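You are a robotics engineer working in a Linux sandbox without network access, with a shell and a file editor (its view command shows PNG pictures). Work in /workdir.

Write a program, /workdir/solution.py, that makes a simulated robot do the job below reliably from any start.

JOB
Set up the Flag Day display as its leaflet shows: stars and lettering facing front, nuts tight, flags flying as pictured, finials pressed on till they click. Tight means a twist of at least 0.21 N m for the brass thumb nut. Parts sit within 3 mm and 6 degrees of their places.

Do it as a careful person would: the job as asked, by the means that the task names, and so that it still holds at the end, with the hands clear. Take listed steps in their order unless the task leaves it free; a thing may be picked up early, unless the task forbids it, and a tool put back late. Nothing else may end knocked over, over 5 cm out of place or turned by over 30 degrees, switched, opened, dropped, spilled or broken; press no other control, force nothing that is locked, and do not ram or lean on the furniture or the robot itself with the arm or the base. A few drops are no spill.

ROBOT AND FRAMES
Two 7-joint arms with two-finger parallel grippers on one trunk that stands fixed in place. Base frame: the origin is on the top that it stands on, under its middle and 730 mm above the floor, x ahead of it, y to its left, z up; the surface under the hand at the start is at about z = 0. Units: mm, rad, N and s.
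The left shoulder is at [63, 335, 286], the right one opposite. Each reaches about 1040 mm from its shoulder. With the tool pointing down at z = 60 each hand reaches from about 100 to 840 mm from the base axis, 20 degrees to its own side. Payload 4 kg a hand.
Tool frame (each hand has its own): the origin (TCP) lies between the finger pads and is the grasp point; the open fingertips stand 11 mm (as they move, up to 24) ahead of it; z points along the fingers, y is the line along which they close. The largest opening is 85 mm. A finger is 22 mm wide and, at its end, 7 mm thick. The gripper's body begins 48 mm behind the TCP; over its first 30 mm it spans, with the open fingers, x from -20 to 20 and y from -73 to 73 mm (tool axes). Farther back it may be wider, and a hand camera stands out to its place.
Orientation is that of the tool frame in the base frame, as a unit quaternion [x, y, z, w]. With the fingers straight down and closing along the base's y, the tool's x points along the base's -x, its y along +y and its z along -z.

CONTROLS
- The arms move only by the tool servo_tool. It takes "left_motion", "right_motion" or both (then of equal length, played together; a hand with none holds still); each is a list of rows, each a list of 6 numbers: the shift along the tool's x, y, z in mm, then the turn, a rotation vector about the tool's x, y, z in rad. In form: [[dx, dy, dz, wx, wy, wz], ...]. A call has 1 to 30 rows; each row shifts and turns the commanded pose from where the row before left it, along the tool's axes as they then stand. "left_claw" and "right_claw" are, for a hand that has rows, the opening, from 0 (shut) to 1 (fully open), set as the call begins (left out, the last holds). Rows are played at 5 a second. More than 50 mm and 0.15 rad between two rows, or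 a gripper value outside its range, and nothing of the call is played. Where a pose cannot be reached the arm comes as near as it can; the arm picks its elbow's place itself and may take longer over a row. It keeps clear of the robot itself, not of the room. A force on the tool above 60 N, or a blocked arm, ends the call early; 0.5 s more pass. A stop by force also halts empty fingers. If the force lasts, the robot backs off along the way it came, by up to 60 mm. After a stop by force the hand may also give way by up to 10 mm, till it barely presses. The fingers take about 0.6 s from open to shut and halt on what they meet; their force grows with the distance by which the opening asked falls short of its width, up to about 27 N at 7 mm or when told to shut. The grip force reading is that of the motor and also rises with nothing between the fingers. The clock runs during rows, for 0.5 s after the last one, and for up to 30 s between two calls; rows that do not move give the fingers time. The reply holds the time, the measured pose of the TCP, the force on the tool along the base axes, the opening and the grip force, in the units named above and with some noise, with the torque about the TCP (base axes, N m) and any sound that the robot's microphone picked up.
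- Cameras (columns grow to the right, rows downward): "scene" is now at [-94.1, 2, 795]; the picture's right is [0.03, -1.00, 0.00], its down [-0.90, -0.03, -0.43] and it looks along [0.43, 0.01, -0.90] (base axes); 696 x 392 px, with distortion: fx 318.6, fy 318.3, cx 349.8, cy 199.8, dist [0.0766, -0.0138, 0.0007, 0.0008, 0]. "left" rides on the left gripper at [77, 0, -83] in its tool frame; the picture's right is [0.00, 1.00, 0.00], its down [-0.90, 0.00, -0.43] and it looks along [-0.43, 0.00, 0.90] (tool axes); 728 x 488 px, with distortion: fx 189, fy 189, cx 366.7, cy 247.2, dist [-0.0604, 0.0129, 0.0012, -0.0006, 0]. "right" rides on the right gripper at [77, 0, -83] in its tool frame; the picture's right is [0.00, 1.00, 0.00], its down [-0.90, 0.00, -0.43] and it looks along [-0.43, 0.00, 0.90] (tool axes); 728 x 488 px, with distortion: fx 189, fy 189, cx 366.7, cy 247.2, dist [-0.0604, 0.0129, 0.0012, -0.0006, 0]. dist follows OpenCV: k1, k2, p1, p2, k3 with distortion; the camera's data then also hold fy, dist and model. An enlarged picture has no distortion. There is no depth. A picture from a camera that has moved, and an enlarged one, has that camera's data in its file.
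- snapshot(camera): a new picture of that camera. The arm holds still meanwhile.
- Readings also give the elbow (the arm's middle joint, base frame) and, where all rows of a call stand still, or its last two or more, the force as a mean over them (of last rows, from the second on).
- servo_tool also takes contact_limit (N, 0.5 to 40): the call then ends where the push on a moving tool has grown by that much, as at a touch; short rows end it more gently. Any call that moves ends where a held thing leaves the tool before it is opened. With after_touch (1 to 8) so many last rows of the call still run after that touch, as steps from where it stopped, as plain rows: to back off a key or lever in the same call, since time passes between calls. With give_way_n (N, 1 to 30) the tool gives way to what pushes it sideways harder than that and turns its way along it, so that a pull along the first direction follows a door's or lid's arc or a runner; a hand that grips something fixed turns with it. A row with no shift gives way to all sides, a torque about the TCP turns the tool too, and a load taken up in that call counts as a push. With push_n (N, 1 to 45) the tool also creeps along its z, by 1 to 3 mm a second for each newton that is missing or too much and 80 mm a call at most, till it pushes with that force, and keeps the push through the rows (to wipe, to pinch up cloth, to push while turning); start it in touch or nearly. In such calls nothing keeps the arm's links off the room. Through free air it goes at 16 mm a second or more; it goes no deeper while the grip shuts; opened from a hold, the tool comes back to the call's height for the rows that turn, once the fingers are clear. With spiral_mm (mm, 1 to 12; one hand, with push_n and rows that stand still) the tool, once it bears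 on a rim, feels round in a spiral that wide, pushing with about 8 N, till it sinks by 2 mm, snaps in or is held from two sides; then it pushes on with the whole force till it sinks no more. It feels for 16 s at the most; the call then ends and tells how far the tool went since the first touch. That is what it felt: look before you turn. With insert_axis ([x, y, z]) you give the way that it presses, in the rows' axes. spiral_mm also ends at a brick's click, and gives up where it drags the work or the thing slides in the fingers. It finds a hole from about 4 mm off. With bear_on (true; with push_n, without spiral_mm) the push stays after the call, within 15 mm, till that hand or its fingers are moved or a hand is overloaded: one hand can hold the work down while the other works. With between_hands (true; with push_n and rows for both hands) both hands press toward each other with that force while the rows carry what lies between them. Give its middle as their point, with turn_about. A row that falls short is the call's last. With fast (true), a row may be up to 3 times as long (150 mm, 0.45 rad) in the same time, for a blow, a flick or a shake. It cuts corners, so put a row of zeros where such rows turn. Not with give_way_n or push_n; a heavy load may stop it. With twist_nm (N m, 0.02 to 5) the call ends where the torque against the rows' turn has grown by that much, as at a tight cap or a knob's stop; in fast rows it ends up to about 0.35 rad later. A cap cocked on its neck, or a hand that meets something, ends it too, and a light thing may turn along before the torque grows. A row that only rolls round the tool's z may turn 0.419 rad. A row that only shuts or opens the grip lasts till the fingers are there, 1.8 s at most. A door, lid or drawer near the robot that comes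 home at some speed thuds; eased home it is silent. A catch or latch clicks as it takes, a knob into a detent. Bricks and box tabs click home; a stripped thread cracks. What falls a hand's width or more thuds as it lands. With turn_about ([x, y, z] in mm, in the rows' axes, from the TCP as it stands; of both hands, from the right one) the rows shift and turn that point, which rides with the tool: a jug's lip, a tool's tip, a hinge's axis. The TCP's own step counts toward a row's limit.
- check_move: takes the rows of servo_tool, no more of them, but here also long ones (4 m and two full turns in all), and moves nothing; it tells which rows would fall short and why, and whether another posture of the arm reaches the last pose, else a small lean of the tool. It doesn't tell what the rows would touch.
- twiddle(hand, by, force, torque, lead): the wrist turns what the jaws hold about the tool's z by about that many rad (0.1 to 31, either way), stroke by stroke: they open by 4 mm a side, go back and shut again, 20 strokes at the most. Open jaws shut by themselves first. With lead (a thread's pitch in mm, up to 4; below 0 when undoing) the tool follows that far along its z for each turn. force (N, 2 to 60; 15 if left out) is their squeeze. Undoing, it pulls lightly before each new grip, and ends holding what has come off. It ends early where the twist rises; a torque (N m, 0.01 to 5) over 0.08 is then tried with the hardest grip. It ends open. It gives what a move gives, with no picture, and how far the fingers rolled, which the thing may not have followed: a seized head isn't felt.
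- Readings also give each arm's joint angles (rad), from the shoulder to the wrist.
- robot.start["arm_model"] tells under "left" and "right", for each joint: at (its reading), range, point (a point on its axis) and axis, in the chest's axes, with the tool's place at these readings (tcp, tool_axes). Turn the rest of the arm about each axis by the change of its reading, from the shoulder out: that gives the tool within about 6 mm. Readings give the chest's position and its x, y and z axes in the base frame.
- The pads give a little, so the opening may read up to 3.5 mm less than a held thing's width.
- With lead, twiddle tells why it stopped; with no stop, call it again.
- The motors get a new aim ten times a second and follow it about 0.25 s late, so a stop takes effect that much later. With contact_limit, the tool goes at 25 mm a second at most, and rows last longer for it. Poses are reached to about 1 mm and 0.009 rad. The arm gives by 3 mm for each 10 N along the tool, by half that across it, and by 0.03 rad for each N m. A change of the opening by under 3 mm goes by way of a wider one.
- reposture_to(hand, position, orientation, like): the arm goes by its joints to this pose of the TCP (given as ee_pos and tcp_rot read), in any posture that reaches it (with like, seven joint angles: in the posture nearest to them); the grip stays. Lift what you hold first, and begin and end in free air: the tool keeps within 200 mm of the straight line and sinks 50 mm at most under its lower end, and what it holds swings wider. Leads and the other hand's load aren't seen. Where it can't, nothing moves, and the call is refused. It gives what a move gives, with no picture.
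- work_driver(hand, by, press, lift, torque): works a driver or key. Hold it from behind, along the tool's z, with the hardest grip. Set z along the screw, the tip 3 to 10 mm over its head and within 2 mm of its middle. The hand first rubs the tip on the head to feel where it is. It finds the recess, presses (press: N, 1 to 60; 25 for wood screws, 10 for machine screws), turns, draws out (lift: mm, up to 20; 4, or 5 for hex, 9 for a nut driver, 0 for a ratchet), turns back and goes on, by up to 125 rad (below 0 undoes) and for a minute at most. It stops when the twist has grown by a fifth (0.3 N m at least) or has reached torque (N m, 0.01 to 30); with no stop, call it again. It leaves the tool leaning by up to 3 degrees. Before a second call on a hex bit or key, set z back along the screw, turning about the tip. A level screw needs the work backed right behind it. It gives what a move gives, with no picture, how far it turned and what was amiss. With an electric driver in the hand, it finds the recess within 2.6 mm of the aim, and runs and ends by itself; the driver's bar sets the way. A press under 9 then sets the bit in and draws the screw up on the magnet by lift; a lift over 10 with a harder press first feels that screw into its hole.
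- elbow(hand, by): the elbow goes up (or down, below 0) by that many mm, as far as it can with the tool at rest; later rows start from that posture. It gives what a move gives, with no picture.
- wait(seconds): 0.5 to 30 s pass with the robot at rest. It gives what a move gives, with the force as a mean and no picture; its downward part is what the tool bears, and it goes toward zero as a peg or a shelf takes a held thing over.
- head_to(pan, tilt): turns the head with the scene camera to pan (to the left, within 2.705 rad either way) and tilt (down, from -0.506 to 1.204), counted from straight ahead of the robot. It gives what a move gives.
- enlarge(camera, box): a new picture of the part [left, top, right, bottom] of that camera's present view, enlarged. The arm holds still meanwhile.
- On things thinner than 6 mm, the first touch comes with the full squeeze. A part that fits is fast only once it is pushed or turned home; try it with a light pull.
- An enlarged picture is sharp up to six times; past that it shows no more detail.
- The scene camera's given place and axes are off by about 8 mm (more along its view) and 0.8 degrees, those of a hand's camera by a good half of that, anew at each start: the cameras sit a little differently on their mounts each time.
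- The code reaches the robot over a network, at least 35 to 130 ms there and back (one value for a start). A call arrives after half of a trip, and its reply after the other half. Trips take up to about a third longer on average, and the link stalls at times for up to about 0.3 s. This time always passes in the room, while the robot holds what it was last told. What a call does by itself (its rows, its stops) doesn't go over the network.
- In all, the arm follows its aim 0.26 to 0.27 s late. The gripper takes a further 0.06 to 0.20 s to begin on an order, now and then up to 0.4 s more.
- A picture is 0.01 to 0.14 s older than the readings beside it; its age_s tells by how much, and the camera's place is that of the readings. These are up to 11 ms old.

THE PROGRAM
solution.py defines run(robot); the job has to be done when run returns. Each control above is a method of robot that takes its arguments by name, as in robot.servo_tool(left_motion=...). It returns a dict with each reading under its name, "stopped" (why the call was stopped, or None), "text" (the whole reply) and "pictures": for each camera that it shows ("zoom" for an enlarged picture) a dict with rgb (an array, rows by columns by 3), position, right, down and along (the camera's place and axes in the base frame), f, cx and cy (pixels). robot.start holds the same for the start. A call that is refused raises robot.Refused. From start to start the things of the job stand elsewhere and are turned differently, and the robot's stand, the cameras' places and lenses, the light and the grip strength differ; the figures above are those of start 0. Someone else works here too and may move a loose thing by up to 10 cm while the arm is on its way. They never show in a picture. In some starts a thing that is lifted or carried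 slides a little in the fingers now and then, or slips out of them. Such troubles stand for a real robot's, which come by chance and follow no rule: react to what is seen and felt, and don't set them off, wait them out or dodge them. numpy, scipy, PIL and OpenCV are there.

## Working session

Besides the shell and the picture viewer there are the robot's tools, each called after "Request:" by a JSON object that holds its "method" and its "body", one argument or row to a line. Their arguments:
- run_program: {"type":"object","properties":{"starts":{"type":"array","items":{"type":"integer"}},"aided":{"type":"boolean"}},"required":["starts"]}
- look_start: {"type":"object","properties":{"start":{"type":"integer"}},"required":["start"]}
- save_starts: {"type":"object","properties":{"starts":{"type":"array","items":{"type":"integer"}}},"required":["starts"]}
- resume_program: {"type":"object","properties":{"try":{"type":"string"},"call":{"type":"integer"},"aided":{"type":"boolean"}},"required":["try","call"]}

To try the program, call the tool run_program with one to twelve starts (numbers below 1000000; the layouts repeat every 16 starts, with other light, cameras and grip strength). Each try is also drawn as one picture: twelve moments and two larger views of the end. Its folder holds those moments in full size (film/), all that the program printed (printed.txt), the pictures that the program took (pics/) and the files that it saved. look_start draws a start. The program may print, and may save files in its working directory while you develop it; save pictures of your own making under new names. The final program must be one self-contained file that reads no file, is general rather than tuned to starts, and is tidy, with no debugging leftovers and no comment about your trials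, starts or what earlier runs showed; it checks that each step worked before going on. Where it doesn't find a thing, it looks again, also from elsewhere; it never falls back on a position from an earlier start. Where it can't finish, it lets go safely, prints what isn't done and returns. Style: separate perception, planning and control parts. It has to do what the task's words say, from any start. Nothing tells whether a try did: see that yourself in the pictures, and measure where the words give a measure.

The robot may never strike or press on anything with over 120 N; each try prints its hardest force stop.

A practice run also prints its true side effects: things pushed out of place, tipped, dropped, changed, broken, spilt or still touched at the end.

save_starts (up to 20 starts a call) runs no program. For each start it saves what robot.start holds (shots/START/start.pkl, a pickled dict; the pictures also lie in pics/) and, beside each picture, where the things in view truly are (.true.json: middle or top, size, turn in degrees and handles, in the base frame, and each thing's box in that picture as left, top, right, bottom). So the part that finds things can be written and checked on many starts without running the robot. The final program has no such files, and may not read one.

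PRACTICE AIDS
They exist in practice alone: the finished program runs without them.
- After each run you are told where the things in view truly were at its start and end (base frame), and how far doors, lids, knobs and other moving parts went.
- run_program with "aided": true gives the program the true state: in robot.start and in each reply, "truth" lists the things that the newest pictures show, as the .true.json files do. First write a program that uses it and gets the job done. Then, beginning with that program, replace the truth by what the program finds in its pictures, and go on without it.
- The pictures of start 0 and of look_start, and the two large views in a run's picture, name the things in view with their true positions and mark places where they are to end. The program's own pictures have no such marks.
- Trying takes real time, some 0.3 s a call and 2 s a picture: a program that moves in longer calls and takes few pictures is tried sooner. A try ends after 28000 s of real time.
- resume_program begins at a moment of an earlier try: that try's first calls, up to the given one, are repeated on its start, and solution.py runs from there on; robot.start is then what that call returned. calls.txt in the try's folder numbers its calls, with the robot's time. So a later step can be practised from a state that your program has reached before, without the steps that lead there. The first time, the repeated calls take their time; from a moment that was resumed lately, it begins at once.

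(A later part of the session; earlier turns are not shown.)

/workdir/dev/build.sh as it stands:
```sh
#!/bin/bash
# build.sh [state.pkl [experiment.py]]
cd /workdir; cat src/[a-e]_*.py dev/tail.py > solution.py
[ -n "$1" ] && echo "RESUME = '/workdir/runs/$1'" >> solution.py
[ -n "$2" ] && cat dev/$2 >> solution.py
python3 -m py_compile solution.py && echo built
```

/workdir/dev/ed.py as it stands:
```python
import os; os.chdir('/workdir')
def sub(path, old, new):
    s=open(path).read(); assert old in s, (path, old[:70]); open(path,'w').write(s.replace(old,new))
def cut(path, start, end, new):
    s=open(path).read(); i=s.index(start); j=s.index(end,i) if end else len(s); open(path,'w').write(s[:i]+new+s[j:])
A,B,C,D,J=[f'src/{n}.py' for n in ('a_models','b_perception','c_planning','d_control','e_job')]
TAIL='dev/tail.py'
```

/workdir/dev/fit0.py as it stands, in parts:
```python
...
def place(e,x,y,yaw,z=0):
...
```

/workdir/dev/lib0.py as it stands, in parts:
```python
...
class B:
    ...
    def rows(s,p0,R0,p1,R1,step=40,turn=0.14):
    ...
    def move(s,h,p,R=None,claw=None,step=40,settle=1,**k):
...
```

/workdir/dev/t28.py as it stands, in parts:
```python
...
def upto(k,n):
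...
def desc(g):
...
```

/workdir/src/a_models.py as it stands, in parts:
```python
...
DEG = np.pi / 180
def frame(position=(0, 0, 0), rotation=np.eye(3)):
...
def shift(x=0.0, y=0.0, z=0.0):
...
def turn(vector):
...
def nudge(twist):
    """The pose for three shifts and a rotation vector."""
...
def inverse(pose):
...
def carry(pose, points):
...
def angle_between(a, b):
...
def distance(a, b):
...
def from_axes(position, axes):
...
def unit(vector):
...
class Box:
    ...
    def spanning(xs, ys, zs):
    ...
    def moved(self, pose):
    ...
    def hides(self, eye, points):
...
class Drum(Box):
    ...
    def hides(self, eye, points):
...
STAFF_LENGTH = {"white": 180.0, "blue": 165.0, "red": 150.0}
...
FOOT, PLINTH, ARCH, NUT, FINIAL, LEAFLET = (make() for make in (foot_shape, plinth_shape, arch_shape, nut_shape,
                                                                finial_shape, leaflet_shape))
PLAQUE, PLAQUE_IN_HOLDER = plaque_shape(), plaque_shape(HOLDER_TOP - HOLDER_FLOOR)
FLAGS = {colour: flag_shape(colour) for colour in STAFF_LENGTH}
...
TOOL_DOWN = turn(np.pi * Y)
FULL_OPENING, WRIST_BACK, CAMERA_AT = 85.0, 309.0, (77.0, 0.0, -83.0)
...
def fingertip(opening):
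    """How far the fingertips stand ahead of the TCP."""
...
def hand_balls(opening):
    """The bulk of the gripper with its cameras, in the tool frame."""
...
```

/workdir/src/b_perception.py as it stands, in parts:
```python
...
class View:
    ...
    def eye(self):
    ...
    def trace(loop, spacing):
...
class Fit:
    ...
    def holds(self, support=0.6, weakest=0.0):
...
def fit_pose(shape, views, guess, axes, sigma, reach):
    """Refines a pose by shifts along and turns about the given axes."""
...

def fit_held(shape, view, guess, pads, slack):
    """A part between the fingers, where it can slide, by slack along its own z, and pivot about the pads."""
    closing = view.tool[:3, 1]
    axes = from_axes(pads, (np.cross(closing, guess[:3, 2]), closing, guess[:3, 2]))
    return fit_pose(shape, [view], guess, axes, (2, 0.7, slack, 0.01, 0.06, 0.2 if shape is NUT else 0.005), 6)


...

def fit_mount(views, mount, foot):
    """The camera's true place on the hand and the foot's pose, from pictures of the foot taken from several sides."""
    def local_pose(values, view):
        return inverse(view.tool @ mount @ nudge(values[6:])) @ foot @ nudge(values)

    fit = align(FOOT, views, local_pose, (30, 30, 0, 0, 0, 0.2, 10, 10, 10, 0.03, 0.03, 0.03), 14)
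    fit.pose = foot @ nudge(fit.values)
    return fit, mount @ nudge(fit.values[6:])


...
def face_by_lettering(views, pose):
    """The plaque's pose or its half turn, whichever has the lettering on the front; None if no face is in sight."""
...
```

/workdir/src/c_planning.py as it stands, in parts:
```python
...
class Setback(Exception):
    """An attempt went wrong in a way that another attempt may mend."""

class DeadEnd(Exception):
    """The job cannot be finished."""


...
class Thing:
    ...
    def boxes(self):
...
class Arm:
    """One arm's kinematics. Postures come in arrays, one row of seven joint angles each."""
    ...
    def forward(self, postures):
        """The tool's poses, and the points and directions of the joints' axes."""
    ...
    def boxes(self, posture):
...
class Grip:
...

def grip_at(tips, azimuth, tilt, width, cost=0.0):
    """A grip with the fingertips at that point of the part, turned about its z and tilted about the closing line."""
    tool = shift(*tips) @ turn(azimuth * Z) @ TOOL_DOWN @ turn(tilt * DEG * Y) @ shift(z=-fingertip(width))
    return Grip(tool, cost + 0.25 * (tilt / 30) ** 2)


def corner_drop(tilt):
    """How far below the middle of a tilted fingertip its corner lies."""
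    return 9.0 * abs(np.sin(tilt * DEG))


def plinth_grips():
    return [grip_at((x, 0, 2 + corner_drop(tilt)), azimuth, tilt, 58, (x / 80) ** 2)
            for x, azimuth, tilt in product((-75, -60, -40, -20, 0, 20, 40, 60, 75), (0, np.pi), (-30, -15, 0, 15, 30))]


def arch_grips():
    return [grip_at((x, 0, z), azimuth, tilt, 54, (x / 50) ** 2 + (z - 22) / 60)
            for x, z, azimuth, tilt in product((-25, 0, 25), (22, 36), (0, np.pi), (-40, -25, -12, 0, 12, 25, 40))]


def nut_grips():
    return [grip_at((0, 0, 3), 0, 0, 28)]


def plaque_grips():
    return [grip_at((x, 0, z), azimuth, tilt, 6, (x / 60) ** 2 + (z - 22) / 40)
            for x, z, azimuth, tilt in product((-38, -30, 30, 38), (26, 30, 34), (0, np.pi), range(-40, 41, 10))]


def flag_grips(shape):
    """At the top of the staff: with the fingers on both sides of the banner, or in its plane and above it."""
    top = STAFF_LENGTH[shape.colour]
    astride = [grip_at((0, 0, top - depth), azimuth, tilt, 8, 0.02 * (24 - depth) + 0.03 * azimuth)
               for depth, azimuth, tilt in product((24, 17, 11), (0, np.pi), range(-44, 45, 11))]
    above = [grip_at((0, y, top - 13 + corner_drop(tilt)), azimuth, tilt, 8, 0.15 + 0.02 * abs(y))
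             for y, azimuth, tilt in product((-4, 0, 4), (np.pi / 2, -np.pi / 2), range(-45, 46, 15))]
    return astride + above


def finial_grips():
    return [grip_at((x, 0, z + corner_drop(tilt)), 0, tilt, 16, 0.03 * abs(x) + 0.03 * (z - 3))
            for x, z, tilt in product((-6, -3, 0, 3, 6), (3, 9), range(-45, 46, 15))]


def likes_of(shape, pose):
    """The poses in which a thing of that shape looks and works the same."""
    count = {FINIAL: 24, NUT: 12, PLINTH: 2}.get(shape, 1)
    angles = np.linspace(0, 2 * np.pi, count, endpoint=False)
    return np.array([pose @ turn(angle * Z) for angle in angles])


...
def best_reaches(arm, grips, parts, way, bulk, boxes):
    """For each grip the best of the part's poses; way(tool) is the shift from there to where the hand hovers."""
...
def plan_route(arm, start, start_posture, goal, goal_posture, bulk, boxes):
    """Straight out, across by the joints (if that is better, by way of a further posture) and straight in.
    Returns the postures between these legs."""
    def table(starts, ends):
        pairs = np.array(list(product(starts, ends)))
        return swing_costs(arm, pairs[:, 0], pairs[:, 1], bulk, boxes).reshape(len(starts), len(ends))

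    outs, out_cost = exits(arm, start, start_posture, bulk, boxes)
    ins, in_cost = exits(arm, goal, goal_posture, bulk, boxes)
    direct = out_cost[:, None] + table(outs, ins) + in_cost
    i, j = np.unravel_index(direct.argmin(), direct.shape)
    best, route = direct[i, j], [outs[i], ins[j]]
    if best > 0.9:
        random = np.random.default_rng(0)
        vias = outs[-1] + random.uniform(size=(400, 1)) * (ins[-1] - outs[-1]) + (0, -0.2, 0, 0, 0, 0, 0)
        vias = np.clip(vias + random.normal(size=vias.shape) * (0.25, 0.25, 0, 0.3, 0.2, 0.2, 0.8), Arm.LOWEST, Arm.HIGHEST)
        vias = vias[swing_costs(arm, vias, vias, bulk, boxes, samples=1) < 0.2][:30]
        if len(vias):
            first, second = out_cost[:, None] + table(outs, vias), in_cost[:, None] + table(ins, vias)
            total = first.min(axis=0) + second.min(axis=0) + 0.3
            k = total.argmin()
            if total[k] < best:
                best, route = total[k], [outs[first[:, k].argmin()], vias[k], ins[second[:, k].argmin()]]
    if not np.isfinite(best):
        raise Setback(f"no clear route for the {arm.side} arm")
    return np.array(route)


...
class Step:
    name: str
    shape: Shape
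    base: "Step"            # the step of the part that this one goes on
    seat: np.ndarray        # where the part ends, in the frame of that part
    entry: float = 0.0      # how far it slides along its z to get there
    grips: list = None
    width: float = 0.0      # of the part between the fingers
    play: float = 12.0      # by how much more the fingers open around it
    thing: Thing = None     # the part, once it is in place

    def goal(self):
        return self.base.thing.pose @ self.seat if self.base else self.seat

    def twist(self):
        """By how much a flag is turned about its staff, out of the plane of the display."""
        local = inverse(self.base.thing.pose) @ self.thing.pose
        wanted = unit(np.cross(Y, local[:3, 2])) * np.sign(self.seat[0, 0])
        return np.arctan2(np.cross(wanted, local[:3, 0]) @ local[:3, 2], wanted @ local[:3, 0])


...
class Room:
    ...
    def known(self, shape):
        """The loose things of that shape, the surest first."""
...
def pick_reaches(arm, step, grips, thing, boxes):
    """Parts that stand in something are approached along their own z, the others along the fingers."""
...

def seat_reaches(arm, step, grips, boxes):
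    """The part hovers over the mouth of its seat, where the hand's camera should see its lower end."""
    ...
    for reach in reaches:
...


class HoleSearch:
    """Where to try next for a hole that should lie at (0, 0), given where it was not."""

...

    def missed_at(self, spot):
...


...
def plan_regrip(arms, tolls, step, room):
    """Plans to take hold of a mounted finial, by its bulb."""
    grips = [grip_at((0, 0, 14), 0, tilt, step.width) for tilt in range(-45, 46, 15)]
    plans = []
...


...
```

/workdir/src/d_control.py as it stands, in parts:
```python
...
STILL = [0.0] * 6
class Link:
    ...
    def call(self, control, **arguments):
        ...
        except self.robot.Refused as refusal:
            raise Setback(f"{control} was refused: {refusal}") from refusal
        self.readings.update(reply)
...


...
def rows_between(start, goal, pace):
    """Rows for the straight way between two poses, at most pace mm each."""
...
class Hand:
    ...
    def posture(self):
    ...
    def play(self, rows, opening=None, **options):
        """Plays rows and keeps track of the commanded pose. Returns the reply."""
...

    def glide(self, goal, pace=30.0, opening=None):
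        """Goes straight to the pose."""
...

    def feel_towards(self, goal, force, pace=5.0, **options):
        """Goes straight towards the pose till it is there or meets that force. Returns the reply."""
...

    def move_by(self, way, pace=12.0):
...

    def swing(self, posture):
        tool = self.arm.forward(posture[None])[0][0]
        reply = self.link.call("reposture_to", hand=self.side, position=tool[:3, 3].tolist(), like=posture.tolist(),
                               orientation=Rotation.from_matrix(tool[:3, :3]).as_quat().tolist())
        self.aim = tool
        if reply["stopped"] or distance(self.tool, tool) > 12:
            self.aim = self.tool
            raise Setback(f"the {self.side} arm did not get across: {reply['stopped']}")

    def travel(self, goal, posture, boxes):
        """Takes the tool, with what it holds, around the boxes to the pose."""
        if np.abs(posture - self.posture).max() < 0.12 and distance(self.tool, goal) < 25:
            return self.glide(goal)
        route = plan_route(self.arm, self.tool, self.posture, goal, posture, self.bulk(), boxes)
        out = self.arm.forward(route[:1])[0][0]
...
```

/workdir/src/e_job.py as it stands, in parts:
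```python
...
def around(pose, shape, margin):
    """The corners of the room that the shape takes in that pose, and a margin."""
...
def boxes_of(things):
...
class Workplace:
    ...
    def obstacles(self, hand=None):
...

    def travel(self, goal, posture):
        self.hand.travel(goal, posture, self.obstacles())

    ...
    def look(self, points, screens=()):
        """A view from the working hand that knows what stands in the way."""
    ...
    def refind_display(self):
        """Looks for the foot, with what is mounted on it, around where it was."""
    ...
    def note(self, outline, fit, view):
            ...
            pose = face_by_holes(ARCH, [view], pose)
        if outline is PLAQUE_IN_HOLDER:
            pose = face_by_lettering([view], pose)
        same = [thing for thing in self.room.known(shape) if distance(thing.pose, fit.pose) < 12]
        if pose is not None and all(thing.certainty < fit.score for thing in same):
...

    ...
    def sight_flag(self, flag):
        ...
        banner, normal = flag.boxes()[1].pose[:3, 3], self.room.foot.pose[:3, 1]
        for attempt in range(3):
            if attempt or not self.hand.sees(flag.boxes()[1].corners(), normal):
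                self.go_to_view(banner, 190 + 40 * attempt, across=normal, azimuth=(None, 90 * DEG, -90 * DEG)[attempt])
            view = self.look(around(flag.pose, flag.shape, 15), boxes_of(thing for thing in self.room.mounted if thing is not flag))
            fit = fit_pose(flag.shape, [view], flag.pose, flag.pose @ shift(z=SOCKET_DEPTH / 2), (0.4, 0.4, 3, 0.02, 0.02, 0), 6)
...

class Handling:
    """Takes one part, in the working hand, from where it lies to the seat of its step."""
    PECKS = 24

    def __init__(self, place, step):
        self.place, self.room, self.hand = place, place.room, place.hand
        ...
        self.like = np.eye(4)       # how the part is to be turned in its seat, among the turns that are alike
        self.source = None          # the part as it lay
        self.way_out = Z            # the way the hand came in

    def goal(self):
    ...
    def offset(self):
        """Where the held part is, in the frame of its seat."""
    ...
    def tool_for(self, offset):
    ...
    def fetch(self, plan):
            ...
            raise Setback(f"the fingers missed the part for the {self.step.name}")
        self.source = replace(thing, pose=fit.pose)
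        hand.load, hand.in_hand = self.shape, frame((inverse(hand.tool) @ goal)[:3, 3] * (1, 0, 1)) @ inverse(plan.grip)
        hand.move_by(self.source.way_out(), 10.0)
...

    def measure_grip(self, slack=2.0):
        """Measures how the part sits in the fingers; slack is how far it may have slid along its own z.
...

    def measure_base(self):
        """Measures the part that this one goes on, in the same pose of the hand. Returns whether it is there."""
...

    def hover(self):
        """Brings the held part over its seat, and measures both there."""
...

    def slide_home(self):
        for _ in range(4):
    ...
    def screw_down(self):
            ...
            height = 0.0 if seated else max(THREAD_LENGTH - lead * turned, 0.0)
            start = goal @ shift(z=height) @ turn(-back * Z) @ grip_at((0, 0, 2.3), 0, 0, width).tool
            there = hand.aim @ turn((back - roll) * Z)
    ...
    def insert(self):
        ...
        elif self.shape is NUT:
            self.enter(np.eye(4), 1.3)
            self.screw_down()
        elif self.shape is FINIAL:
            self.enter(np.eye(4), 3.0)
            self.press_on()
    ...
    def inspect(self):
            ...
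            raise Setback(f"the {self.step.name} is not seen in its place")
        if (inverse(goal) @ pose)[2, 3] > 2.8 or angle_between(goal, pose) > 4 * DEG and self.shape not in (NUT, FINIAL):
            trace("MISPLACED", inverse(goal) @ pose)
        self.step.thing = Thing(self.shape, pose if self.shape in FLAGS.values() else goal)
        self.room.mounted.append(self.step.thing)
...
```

```bash
cd /workdir/dev; python3 - <<'E'
from ed import *
cut(C,'def grip_at(','def corner_drop','''def grip_at(height, aside, azimuth, tilt, width, cost=0.0):
    """A grip with the fingertips at that height of the part and that far aside, across the closing line.
    It is turned by azimuth about the part's z, and tilted about the closing line."""
    tool = turn(azimuth * DEG * Z) @ shift(aside, 0, height) @ TOOL_DOWN @ turn(tilt * DEG * Y) @ shift(z=-fingertip(width))
    return Grip(tool, cost + 0.25 * (tilt / 30) ** 2)


''')
cut(C,'def plinth_grips(','def likes_of','''def plinth_grips():
    return [grip_at(2 + corner_drop(tilt), x, azimuth, tilt, 58, (x / 80) ** 2)
            for x, azimuth, tilt in product((-75, -60, -40, -20, 0, 20, 40, 60, 75), (0, 180), (-30, -15, 0, 15, 30))]


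def arch_grips():
    return [grip_at(z, x, azimuth, tilt, 54, (x / 50) ** 2 + (z - 22) / 60)
            for x, z, azimuth, tilt in product((-25, 0, 25), (22, 36), (0, 180), (-40, -25, -12, 0, 12, 25, 40))]


def nut_grips():
    return [grip_at(3, 0, 0, 0, 28)]


def plaque_grips():
    return [grip_at(z, x, azimuth, tilt, 6, (x / 60) ** 2 + (z - 22) / 40)
            for x, z, azimuth, tilt in product((-38, -30, 30, 38), (26, 30, 34), (0, 180), range(-40, 41, 10))]


def flag_grips(shape):
    """At the top of the staff: with the fingers on both sides of the banner, or turned any way above it."""
    top = STAFF_LENGTH[shape.colour]
    astride = [grip_at(top - depth, 0, azimuth, tilt, 8, 0.02 * (24 - depth) + 0.0005 * azimuth)
               for depth, azimuth, tilt in product((24, 17, 11), (0, 180), range(-44, 45, 11))]
    azimuths = [angle for angle in range(0, 360, 30 if shape.colour == "red" else 90) if angle % 180]
    above = [grip_at(top - 13 + corner_drop(tilt), aside, azimuth, tilt, 8, 0.15 + 0.02 * abs(aside) + 0.1 * bool(azimuth % 90))
             for aside, azimuth, tilt in product((-4, 0, 4), azimuths, range(-44, 45, 11))]
    return astride + above


def finial_grips():
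    return [grip_at(z + corner_drop(tilt), x, 0, tilt, 16, 0.03 * abs(x) + 0.03 * (z - 3))
            for x, z, tilt in product((-6, -3, 0, 3, 6), (3, 9), range(-45, 46, 15))]


''')
sub(C,'grip_at((0, 0, 14), 0, tilt, step.width)','grip_at(14, 0, 0, tilt, step.width)')
sub(J,'grip_at((0, 0, 2.3), 0, 0, width)','grip_at(2.3, 0, 0, 0, width)')
E
cat > t31.py <<'E'
from t28 import *
for k in map(int,sys.argv[1:]):
    job=upto(k,6); room=job.place.room; arms=[h.arm for h in job.place.hands.values()]; steps=job.stages[6]; things=room.known(FLAGS['red'])
    grips=steps[0].grips; tools=[g.tool for g in grips]; t0=time.time(); rows={0:[],1:[]}
    for arm,other in zip(arms,reversed(arms)):
        parked=other.boxes(other.parked)
        seats=[seat_reaches(arm,s,tools,room.boxes()+parked) for s in steps]; picks=[pick_reaches(arm,steps[0],tools,t,room.boxes(without=t)+parked) for t in things]
        for i,g in enumerate(grips):
            for s in (0,1):
                p=[x[i].cost for x in picks]; rows[s].append((g.cost+seats[s][i].cost+min(p),'%s %s seat %.2f picks %s'%(arm.side,desc(g),seats[s][i].cost,np.round(p,2))))
    for s in (0,1):
        r=sorted(rows[s]); print(k,steps[s].name,'n=%d'%sum(np.isfinite(x[0]) for x in r),'%.2f %s'%r[0],'| %.2f'%r[2][0],'%.0fs'%(time.time()-t0))
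E
export OMP_NUM_THREADS=1; (python3 t31.py 3 11 2 0 7 14 > /tmp/d0 2>&1 &  python3 t31.py 6 15 4 13 8 > /tmp/d1 2>&1; wait); cat /tmp/d0 /tmp/d1
```

```text
3 right red flag n=33 0.59 left cam+1+0 z(+0.32 +0.19) tip(-2 140) seat 0.10 picks [0.05 0.02] | 0.86 2s
3 left red flag n=14 0.78 left cam+0-1 z(+0.00 +0.19) tip(4 139) seat 0.46 picks [0.05 0.06] | 1.22 2s
11 right red flag n=14 0.67 left cam+1+0 z(+0.32 +0.19) tip(-2 140) seat 0.15 picks [ inf 0.05] | 0.80 3s
11 left red flag n=86 0.44 right cam+0+1 z(-0.00 -0.37) tip(0 140) seat 0.14 picks [0.07 0.01] | 0.48 3s
2 right red flag n=63 0.72 right cam+0+1 z(-0.00 -0.19) tip(-4 139) seat 0.42 picks [0.21 0.03] | 0.88 3s
2 left red flag n=96 0.45 left cam+0+1 z(+0.00 +0.19) tip(4 139) seat 0.15 picks [ inf 0.04] | 0.46 3s
0 right red flag n=13 0.56 right cam+0+1 z(-0.00 -0.19) tip(-4 139) seat 0.22 picks [0.29 0.08] | 1.00 3s
0 left red flag n=75 0.59 right cam+0+1 z(+0.19 -0.32) tip(0 140) seat 0.17 picks [0.22 0.04] | 0.63 3s
7 right red flag n=90 0.36 right cam+0-1 z(+0.00 +0.19) tip(0 139) seat 0.13 picks [0.05 0.05] | 0.38 3s
7 left red flag n=125 0.25 right cam+0+1 z(-0.00 -0.00) tip(0 137) seat 0.07 picks [0.04 0.03] | 0.32 3s
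14 right red flag n=37 0.63 right cam+0+1 z(-0.00 -0.19) tip(-4 139) seat 0.32 picks [0.23 0.05] | 0.85 2s
14 left red flag n=79 0.46 right cam+0+1 z(+0.19 -0.32) tip(0 140) seat 0.07 picks [0.03 0.  ] | 0.55 2s
6 right red flag n=33 0.60 left cam+1+0 z(+0.32 +0.19) tip(-2 140) seat 0.11 picks [0.89 0.03] | 0.82 2s
6 left red flag n=18 1.33 right cam+1+0 z(+0.32 -0.19) tip(2 140) seat 0.57 picks [inf 0.3] | 1.43 2s
15 right red flag n=33 0.68 left cam+1+0 z(+0.47 +0.27) tip(-2 142) seat 0.01 picks [ inf 0.03] | 0.81 2s
15 left red flag n=49 0.54 left cam+0-1 z(+0.00 +0.19) tip(4 139) seat 0.23 picks [ inf 0.04] | 0.64 2s
4 right red flag n=105 0.24 left cam+0-1 z(+0.00 +0.00) tip(0 137) seat 0.03 picks [0.08 0.06] | 0.31 3s
4 left red flag n=78 0.42 right cam+0+1 z(+0.19 -0.32) tip(0 140) seat 0.03 picks [0.01 0.01] | 0.50 3s
13 right red flag n=41 0.87 right cam+0-1 z(-0.00 +0.00) tip(-3 137) seat 0.42 picks [0.32 0.12] | 0.94 3s
13 left red flag n=113 0.25 right cam+0+1 z(-0.00 -0.19) tip(0 139) seat 0.06 picks [0.03 0.  ] | 0.33 3s
8 right red flag n=36 0.45 right cam+0+1 z(-0.00 -0.19) tip(-4 139) seat 0.10 picks [0.33 0.08] | 0.81 2s
8 left red flag n=87 0.38 left cam+0+1 z(-0.00 -0.00) tip(0 137) seat 0.19 picks [ inf 0.05] | 0.47 2s
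```

```bash
cd /workdir/runs; cat 030_*/log.txt | grep -E '^\* inspect' | sed -E 's/<[^>]*>//; s/ +/ /g; s/sd .*//' | awk '{print}' | cut -c11-110 | sort | head -30; echo; cat 030_*/log.txt | awk '/^\* plan /{p=$3; if($3=="left"||$3=="right")p=$4; f=1} /^\* in hand/{ if(f) print p, $0; f=0}' | sed -E 's/\* in hand fit//; s/ +/ /g; s/@.*//' | sort | cut -c1-110
```

```text
arch fit[sup 0.90/0.82 n 177 v [ 0.23 -0.2 1.21] mr [-1.7 -1.1 0. ] 
arch fit[sup 0.99/0.95 n 197 v [0.13 0.28 0.58] mr [-1.1 -3.6 0. ] 
arch fit[sup 0.99/0.96 n 193 v [-0.73 -0.38 0.53] mr [-0.1 2.1 0. ] 
arch fit[sup 1.00/1.00 n 192 v [-0.32 0.73 0.6 ] mr [ 0.4 -0.4 0. ] 
left nut fit[sup 0.58/0.00 n 67 v [ 0.53 -0.19 1.05] mr [ -4.7 4. -235.4] 
left nut fit[sup 0.64/0.22 n 74 v [-0.07 -0.11 0.36] mr [ -4.1 -4.7 -202. ] 
left nut fit[sup 0.65/0.32 n 78 v [-0.05 0.08 0.95] mr [-3.9 2.7 17.4] 
left nut fit[sup 0.65/0.39 n 80 v [ 0.01 -0.32 0.74] mr [-12.7 -0.3 192.8] 
plaque fit[sup 0.97/0.96 n 90 v [-0.12 -0.37 0.39] mr [ 1.5 -9.8 0. ] 
plaque fit[sup 0.99/0.99 n 141 v [-0.61 -0.44 1.11] mr [ 3.1 -6.6 0. ] 
plaque fit[sup 0.99/0.99 n 144 v [-0.53 -0.03 0.98] mr [-0. -3.7 0. ] 
plaque fit[sup 1.00/1.00 n 92 v [ 0.23 -0.02 0.56] mr [1.4 6.6 0. ] 
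plinth fit[sup 0.99/0.88 n 209 v [-0.3 0.41 -0.07] mr [4.8 1.3 0. ] 
plinth fit[sup 0.99/0.88 n 210 v [-0.62 -0.02 0.23] mr [ 4.4 -2.9 0. ] 
plinth fit[sup 0.99/0.92 n 212 v [ 0.33 -0.37 -0.02] mr [14.6 -1.1 0. ] 
plinth fit[sup 1.00/0.92 n 211 v [ 0.42 -0.43 0.08] mr [0.5 0.1 0. ] 
right nut fit[sup 0.47/0.00 n 55 v [0.38 0.5 0.37] mr [-8.6 1.4 95. ] 
right nut fit[sup 0.60/0.00 n 71 v [0.46 0.4 1.11] mr [ 1.5 4.1 -141.7] 
right nut fit[sup 0.64/0.36 n 77 v [ 0.7 -0.24 -0.11] mr [ -3.7 24.5 243.3] 
right nut fit[sup 0.66/0.41 n 76 v [-0.14 -0.01 0.84] mr [ -4. 1.1 -158.3] 

arch [sup 0.95/0.92 n 159 v [0.43 0.26 0.23] mr [ 4.5 0. -0.8] sd [0.09 0.09 0.17]] 
arch [sup 0.96/0.90 n 144 v [-0.47 0.05 1.25] mr [ -1.2 -10.6 3. ] sd [0.08 0.11 0.18]] 
arch [sup 0.97/0.94 n 173 v [-0.03 -0.07 0.32] mr [ 4.3 -3.9 -1.1] sd [0.09 0.08 0.14]] 
arch [sup 0.99/0.98 n 148 v [-0.56 0.06 1.1 ] mr [ 2.1 -10.7 -1. ] sd [0.08 0.11 0.17]] 
blue [sup 0.65/0.31 n 43 v [ 0.03 0.03 -0. ] mr [-0. 5.4 0. ] sd [1.74 0.22 0.5 ]] 
blue [sup 0.73/0.70 n 47 v [0.74 0.45 0. ] mr [ 4.3 8.8 -0. ] sd [1.17 0.11 0.5 ]] 
blue [sup 0.83/0.67 n 63 v [ 0.16 0.53 -0.02] mr [ 1.1 2.3 -0. ] sd [1.75 0.16 0.5 ]] 
blue [sup 0.84/0.70 n 54 v [0.89 0.29 0.01] mr [-1.6 6.7 0. ] sd [1.26 0.07 0.5 ]] 
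blue [sup 0.88/0.74 n 57 v [1.06 0.02 0.01] mr [1.8 9.4 0. ] sd [1.25 0.06 0.5 ]] 
blue [sup 0.90/0.67 n 69 v [0.42 0.22 0.01] mr [ -3.5 -32.7 -0. ] sd [1.64 0.12 0.5 ]] 
blue [sup 0.95/0.94 n 95 v [-1.02 0.11 -0.05] mr [-3.2 -3.6 -0. ] sd [1.71 0.12 0.5 ]] 
blue [sup 0.96/0.94 n 67 v [1.1 0.29 0.01] mr [-2.8 6.7 -0. ] sd [0.99 0.08 0.5 ]] 
finial [sup 0.50/0.28 n 68 v [ 0.84 0.53 -0.9 ] mr [-1.8 2.8 0. ] sd [0.71 0.09 0.94]] 
finial [sup 0.62/0.00 n 94 v [ 0.5 0.5 -0.21] mr [-1. -5.4 0. ] sd [0.8 0.07 0.57]] 
finial [sup 0.66/0.50 n 101 v [0.55 0.4 0.04] mr [-0.6 19.2 -0. ] sd [0.73 0.06 0.53]] 
finial [sup 0.70/0.56 n 105 v [0.65 0.5 0.09] mr [-2.5 14.8 -0. ] sd [0.74 0.06 0.54]] 
finial [sup 0.72/0.50 n 88 v [ 0.51 0.29 -0.37] mr [-8.1 12.1 0.1] sd [0.57 0.05 0.79]] 
finial [sup 0.73/0.61 n 91 v [ 1.13 0.33 -1.2 ] mr [ 6.1 19.3 0.1] sd [0.53 0.05 0.77]] 
finial [sup 0.80/0.25 n 101 v [ 0.1 0.34 -0.11] mr [ 10.4 -39.7 0.2] sd [0.79 0.04 0.62]] 
finial [sup 0.85/0.76 n 129 v [ 0.83 0.34 -0.33] mr [ 8.7 10.2 0.2] sd [0.61 0.04 0.23]] 
finial [sup 0.92/0.86 n 128 v [ 0.76 0.3 -0.39] mr [-4.8 27.7 0.2] sd [0.69 0.03 0.54]] 
nut [sup 0.69/0.51 n 110 v [0.14 0.27 0.55] mr [ 5.4 15. 114.4] sd [0.33 0.05 0.47]] 
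nut [sup 0.72/0.51 n 119 v [ 1.18 -0. -0.92] mr [ 8.6 -18.2 -10.2] sd [0.32 0.05 0.43]] 
nut [sup 0.76/0.60 n 121 v [0.28 0.16 1.01] mr [10.5 22.9 -9.7] sd [0.33 0.04 0.46]] 
nut [sup 0.80/0.53 n 114 v [ 0.59 0.55 -0.38] mr [5.8 4.5 2.7] sd [0.32 0.05 0.44]] 
nut [sup 0.81/0.60 n 142 v [-0.69 0.05 0.68] mr [-1.7 30.3 -0.2] sd [0.3 0.04 0.37]] 
nut [sup 0.85/0.70 n 137 v [-0.39 0.17 0.84] mr [13.8 6.7 -8.1] sd [0.31 0.04 0.44]] 
nut [sup 0.89/0.67 n 124 v [0.31 0.32 0.28] mr [ -2.2 -14.8 -2.7] sd [0.34 0.05 0.48]] 
nut [sup 0.90/0.81 n 155 v [-0.15 0.11 0.28] mr [ 2.3 -4.7 -17.9] sd [0.31 0.04 0.38]] 
nut [sup 0.91/0.74 n 131 v [0.53 0.4 0.43] mr [ -7.3 -6.7 -14.5] sd [0.31 0.05 0.42]] 
plaque [sup 0.72/0.69 n 125 v [1.69 0.22 1.42] mr [7.6 7.3 3.4] sd [1.16 0.07 1.12]] 
plaque [sup 0.74/0.73 n 128 v [ 1.51 -0.02 1. ] mr [15.6 5. 5.8] sd [1.14 0.06 1.01]] 
plaque [sup 0.84/0.68 n 103 v [ 0.33 0.33 -1.13] mr [ 4. -17. -1.6] sd [1.05 0.11 1.1 ]] 
plaque [sup 0.87/0.71 n 84 v [2.21 0.26 0.32] mr [ 11.6 -15.8 -0.5] sd [1.06 0.17 1.02]] 
plinth [sup 0.99/0.97 n 169 v [-0.14 -0.05 0.12] mr [ 5. 0.2 -2.8] sd [0.13 0.08 0.81]] 
plinth [sup 0.99/0.99 n 181 v [ 0.08 -0.08 0.23] mr [ 4.9 2.8 -0.1] sd [0.13 0.09 0.75]] 
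plinth [sup 1.00/0.99 n 218 v [-0.45 -0.26 -0.21] mr [ 8.4 -5.6 -2.4] sd [0.06 0.07 0.21]] 
plinth [sup 1.00/0.99 n 236 v [ 0.06 0.1 -0.11] mr [ 3.9 -4.8 2.6] sd [0.03 0.08 0.64]] 
red [sup 0.74/0.50 n 54 v [ 0.36 0.3 -0.02] mr [-0.5 3.7 -0. ] sd [1.52 0.13 0.5 ]] 
red [sup 0.78/0.33 n 45 v [0.6 0.19 0.02] mr [ 1.2 -45.6 -0. ] sd [1.62 0.08 0.5 ]] 
red [sup 0.85/0.50 n 122 v [-0.18 0.08 -0.03] mr [-2.5 -1.4 -0. ] sd [1.74 0.11 0.5 ]] 
red [sup 0.99/0.98 n 113 v [-0.71 0.14 -0.04] mr [ 4.4 -13.3 0. ] sd [1.67 0.09 0.5 ]] 
red [sup 0.99/0.99 n 139 v [1.51 0.4 0.03] mr [-8.6 2.5 0.1] sd [1.63 0.12 0.5 ]] 
white [sup 1.00/1.00 n 78 v [-0.27 0.23 0.01] mr [ -1.1 -15.8 0. ] sd [1.54 0.11 0.5 ]] 
white [sup 1.00/1.00 n 78 v [-0.43 0.11 0.01] mr [ 2.3 -6.2 -0. ] sd [1.54 0.13 0.5 ]] 
white [sup 1.00/1.00 n 79 v [-0.27 0.21 0.01] mr [ 1.3 -11.4 -0. ] sd [1.5 0.17 0.5 ]] 
white [sup 1.00/1.00 n 84 v [-0.09 0.05 0.01] mr [-1.7 -9.9 -0. ] sd [1.53 0.1 0.5 ]] 
```

```bash
cd /workdir/dev; python3 - <<'E'
from ed import *
# 2: refusals
sub(C,'''class DeadEnd(Exception):''','''class Refusal(Setback):
    """The robot refused a call, and did not move."""


class DeadEnd(Exception):''')
sub(D,'raise Setback(f"{control} was refused','raise Refusal(f"{control} was refused')
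sub(C,'''        vias = np.clip(vias + random.normal(size=vias.shape) * (0.25, 0.25, 0, 0.3, 0.2, 0.2, 0.8), Arm.LOWEST, Arm.HIGHEST)''',
'''        vias += random.normal(size=vias.shape) * (0.25, 0.25, 0, 0.3, 0.2, 0.2, 0.8)
        vias = np.clip(vias, Arm.LOWEST + 0.2, Arm.HIGHEST - 0.2)''')
cut(D,'    def glide(','    def feel_towards','''    def follow(self, poses, pace=30.0):
        """Goes straight from one of the poses to the next."""
        rows = [row for start, goal in zip([self.aim, *poses], poses) for row in rows_between(start, goal, pace)] + [STILL]
        for first in range(0, len(rows), 30):
            self.play(rows[first:first + 30])
        if distance(self.tool, poses[-1]) > 12 or angle_between(self.tool, poses[-1]) > 0.15:
            self.aim = self.tool
            raise Setback(f"the {self.side} arm fell short of its goal")

    def glide(self, goal, pace=30.0):
        self.follow([goal], pace)

''')
cut(D,'    def swing(','    def travel','''    def swing(self, posture):
        """Goes by the joints to the posture; where that is refused, takes the tool along the same path by rows."""
        tool = self.arm.forward(posture[None])[0][0]
        try:
            reply = self.link.call("reposture_to", hand=self.side, position=tool[:3, 3].tolist(), like=posture.tolist(),
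                                   orientation=Rotation.from_matrix(tool[:3, :3]).as_quat().tolist())
        except Refusal:
            return self.follow(self.arm.forward(np.linspace(self.posture, posture, 16)[1:])[0], 40.0)
        self.aim = tool
        if reply["stopped"] or distance(self.tool, tool) > 12:
            self.aim = self.tool
            raise Setback(f"the {self.side} arm did not get across: {reply['stopped']}")

''')
# 6: in-hand fit
cut(B,'def fit_held(','def fit_mount','''def fit_held(shape, view, guess, pads, slide, pivot):
    """A part between the fingers, which may have slid along its own z and pivoted about the pads by about that much."""
    closing = view.tool[:3, 1]
    axes = from_axes(pads, (np.cross(closing, guess[:3, 2]), closing, guess[:3, 2]))
    return fit_pose(shape, [view], guess, axes, (2, 0.7, slide, 0.01, pivot, 0.2 if shape is NUT else 0.005), 6)


def search_held(shape, view, guess, pads, slide):
    """The same, for a part that may have slid or pivoted far."""
    def merit(fit):
        return fit.support + 0.2 * fit.weakest + 0.002 * fit.count - 0.2 * angle_between(guess, fit.pose)

    axes = frame(pads, view.tool[:3, :3])
    extent = np.linalg.norm(carry(guess, np.vstack(shape.pieces)) - pads, axis=1).max()
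    pivots = np.arange(0, 0.9, min(10 / extent, 0.25))
    slides = [(0, 0)] if shape in FLAGS.values() else list(product((0, -8, 8), (0, 8)))
    starts = [axes @ nudge((x, 0, z, 0, pivot, 0)) @ inverse(axes) @ guess for pivot in {*pivots, *-pivots} for x, z in slides]
    return max((fit_held(shape, view, start, pads, slide, 0.06) for start in starts), key=merit)


''')
cut(J,'    def measure_grip(','    def measure_base','''    def measure_grip(self, slide=2.0):
        """Measures how the part sits in the fingers; slide is how far it may have slid along its own z.
        Returns how far that is from what was thought."""
        hand, shape, before = self.hand, self.shape, self.hand.held
        if not hand.holds(self.step.width):
            raise Setback(f"the {self.step.name} slipped out of the fingers")
        pads, screens = carry(hand.tool, (fingertip(self.step.width) - 8) * Z), boxes_of(self.room.mounted)
        if shape in FLAGS.values():
            screens, slide = screens + [Box.spanning((-12, 12), (-6, 6), (-20, 24)).moved(hand.tool)], min(slide, 0.5)
        view = self.place.look(around(before, shape, 8), screens)
        fit = fit_held(shape, view, view.tool @ hand.in_hand, pads, slide, 0.06)
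        trace("in hand", fit, show=(view, shape, fit.pose))
        if abs(fit.values[2]) < 1.8 and abs(fit.values[4]) < 0.06:
            firm = fit_held(shape, view, view.tool @ hand.in_hand, pads, 0.1, 0.02)
            trace("firm", firm)
            fit = firm if firm.support > fit.support - 0.1 else fit
        if not (fit.holds(0.55) or fit.holds(0.4, 0.1)):
            view = self.place.look(around(before, shape, 0.4 * np.ptp(around(before, shape, 20), axis=0).max()), screens)
            fit = search_held(shape, view, view.tool @ hand.in_hand, pads, slide)
            trace("searched in hand", inverse(before) @ fit.pose, fit, show=(view, shape, fit.pose))
        if not fit.holds(0.4):
            raise Setback(f"the {self.step.name} is not seen in the fingers")
        hand.in_hand = inverse(view.tool) @ fit.pose
        return np.linalg.norm(around(hand.held, shape, 0) - around(before, shape, 0), axis=1).max()

''')
# 7: other side on a retry
cut(C,'def seat_reaches(','class HoleSearch','''def seat_reaches(arm, step, grips, boxes, likes=None):
    """The part hovers over the mouth of its seat, where the hand's camera should see its lower end."""
    way = (step.entry + 20) * step.goal()[:3, 2]
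    likes = likes_of(step.shape, step.goal()) if likes is None else likes
    reaches = best_reaches(arm, grips, likes, lambda tool: way, hand_balls(step.width), boxes)
    lower_end = step.goal()[:3, 3] + way + np.outer((0, 10), unit(way))
    for reach in reaches:
        if np.isfinite(reach.cost) and any(box.hides(carry(reach.hover, CAMERA_AT), lower_end).any() for box in boxes):
            reach.cost += 0.6
    return reaches


def plan_hover(arm, step, grip, boxes, tried=None):
    """How to hold the part over its seat; if that can be done, turned well away from the pose that was tried."""
    reach = seat_reaches(arm, step, [grip], boxes)[0]
    others = [] if tried is None else [like for like in likes_of(step.shape, step.goal()) if abs(like[:3, 0] @ tried[:3, 0]) < 0.7]
    if others and (other := seat_reaches(arm, step, [grip], boxes, others)[0]).cost < reach.cost + 0.7:
        return other
    if not np.isfinite(reach.cost):
        raise Setback(f"the {step.name} cannot be seated as it is held")
    return reach


''')
cut(J,'    def hover(self','    def slide_home','''    def hover(self, tried=None):
        """Brings the held part over its seat, and measures both there."""
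        for _ in range(4):
            reach = plan_hover(self.hand.arm, self.step, inverse(self.hand.in_hand), self.place.obstacles(), tried)
            self.like, self.way_out = inverse(self.step.goal()) @ reach.part, self.step.goal()[:3, 2]
            self.place.travel(reach.hover, reach.posture)
            if self.measure_grip() > 9:
                continue
            if self.taken_at is not None and self.shape in FLAGS.values():
                self.source.pose, self.taken_at = self.taken_at @ self.hand.in_hand, None
            if self.measure_base():
                return
            self.place.refind_display()
        raise Setback(f"the {self.step.name} cannot be brought over its seat")

    # ---- Seating ----

    def enter(self, stance, depth, rounds=(2, 8, 14)):
        """Feels the held part, in that pose relative to its seat, into the seat's mouth and that much deeper.
        rounds tells how many spots are tried from one measuring to the next."""
        hand, mouth = self.hand, self.step.entry

        def tool_at(height):
            return self.tool_for(stance @ shift(*search.aim, height))

        for number, pecks in enumerate(rounds):
            if number:
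                hand.move_by(10 * self.way_out)
                self.measure_grip(0.4)
                self.measure_base()
            search = HoleSearch()
            hand.feel_towards(tool_at(mouth + 3), 4.0)
            for peck in range(pecks):
                top = tool_at((inverse(stance) @ self.offset())[2, 3] + 1.5 * (peck > 0))
                rows = rows_between(hand.aim, top, 3.0) + [STILL] + rows_between(top, tool_at(mouth - depth - 2.5), 0.8)
                hand.play(rows[:29] + [STILL], contact_limit=3.0)
                *spot, height = (inverse(stance) @ self.offset())[:3, 3]
                trace("enter", search.aim, inverse(stance) @ self.offset())
                if not hand.holds(self.step.width):
                    raise Setback(f"the {self.step.name} slipped out of the fingers")
                if height < mouth - depth:
                    hand.in_hand = hand.in_hand @ shift(*-(spot + search.aim) / 2)
                    return
                search.missed_at(np.array(spot))
            if abs(mouth - height) > 0.9:
                hand.in_hand = hand.in_hand @ shift(z=mouth - height)
        raise Setback(f"the {self.step.name} does not go in")

    def touch_off(self):
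        """Touches the top of the stud beside the nut's bore, which tells how far the nut stands out of the fingers."""
        hand, mouth, beside = self.hand, self.step.entry, frame(4 * self.hand.tool[:3, 1])
        hand.feel_towards(beside @ self.tool_for(shift(z=mouth + 4)), 3.0)
        if not hand.feel_towards(beside @ self.tool_for(shift(z=mouth - 6)), 2.5, 0.8)["stopped"]:
            raise Setback(f"the stud for the {self.step.name} is not felt")
        trace("touch off", self.offset())
        hand.in_hand = hand.in_hand @ shift(z=mouth - self.offset()[2, 3])
        hand.move_by(4 * self.way_out)
        self.measure_grip(0.1)

''')
sub(J,'''    PECKS = 24

''','''
''')
sub(J,'''        self.source = None          # the part as it lay
''','''        self.source = None          # the part as it lay
        self.taken_at = None        # the tool's pose when it took the part
''')
sub(J,'''        self.source = replace(thing, pose=fit.pose)
''','''        self.source, self.taken_at = replace(thing, pose=fit.pose), hand.tool
''')
sub(J,'''            self.enter(np.eye(4), 1.3)
''','''            self.touch_off()
            self.enter(np.eye(4), 1.3)
''')
sub(J,'self.enter(np.eye(4), 3.0)','self.enter(np.eye(4), 3.0, rounds=(2, 2, 3))')
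sub(J,'''        for attempt in range(3):
            try:
                self.hover()
''','''        for attempt in range(4):
            try:
                self.hover(self.goal() if attempt else None)
''')
# 9: plaque
sub(J,'''        if outline is PLAQUE_IN_HOLDER:
            pose = face_by_lettering([view], pose)
''','''        if outline is PLAQUE_IN_HOLDER:
            pose = face_by_lettering([view], pose) if fit.holds(0.85, 0.6) and fit.count > 22 else None
''')
# 10: misplaced
sub(J,'''        if (inverse(goal) @ pose)[2, 3] > 2.8 or angle_between(goal, pose) > 4 * DEG and self.shape not in (NUT, FINIAL):
            trace("MISPLACED", inverse(goal) @ pose)
''','''        askew = (inverse(goal) @ pose)[2, 3] > 2.8 or goal[:3, 2] @ pose[:3, 2] < np.cos(4.5 * DEG)
        if askew and self.shape is not NUT and not self.step.retaken:
            trace("MISPLACED", inverse(goal) @ pose)
            self.step.retaken = True
            self.room.loose.append(Thing(self.shape, pose, np.inf))
            raise Setback(f"the {self.step.name} sits askew")
''')
sub(C,'''    thing: Thing = None     # the part, once it is in place
''','''    thing: Thing = None     # the part, once it is in place
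    retaken: bool = False   # whether the part has sat askew once and been taken out again
''')
E
cd ..; dev/build.sh; grep -n 'glide(.*opening\|\.glide(.*, .*, ' src/*.py
```

```text
built
src/e_job.py:417:            hand.glide(frame(over[:3, 3] - tips[:3, 3]) @ hand.aim, 10.0)
```

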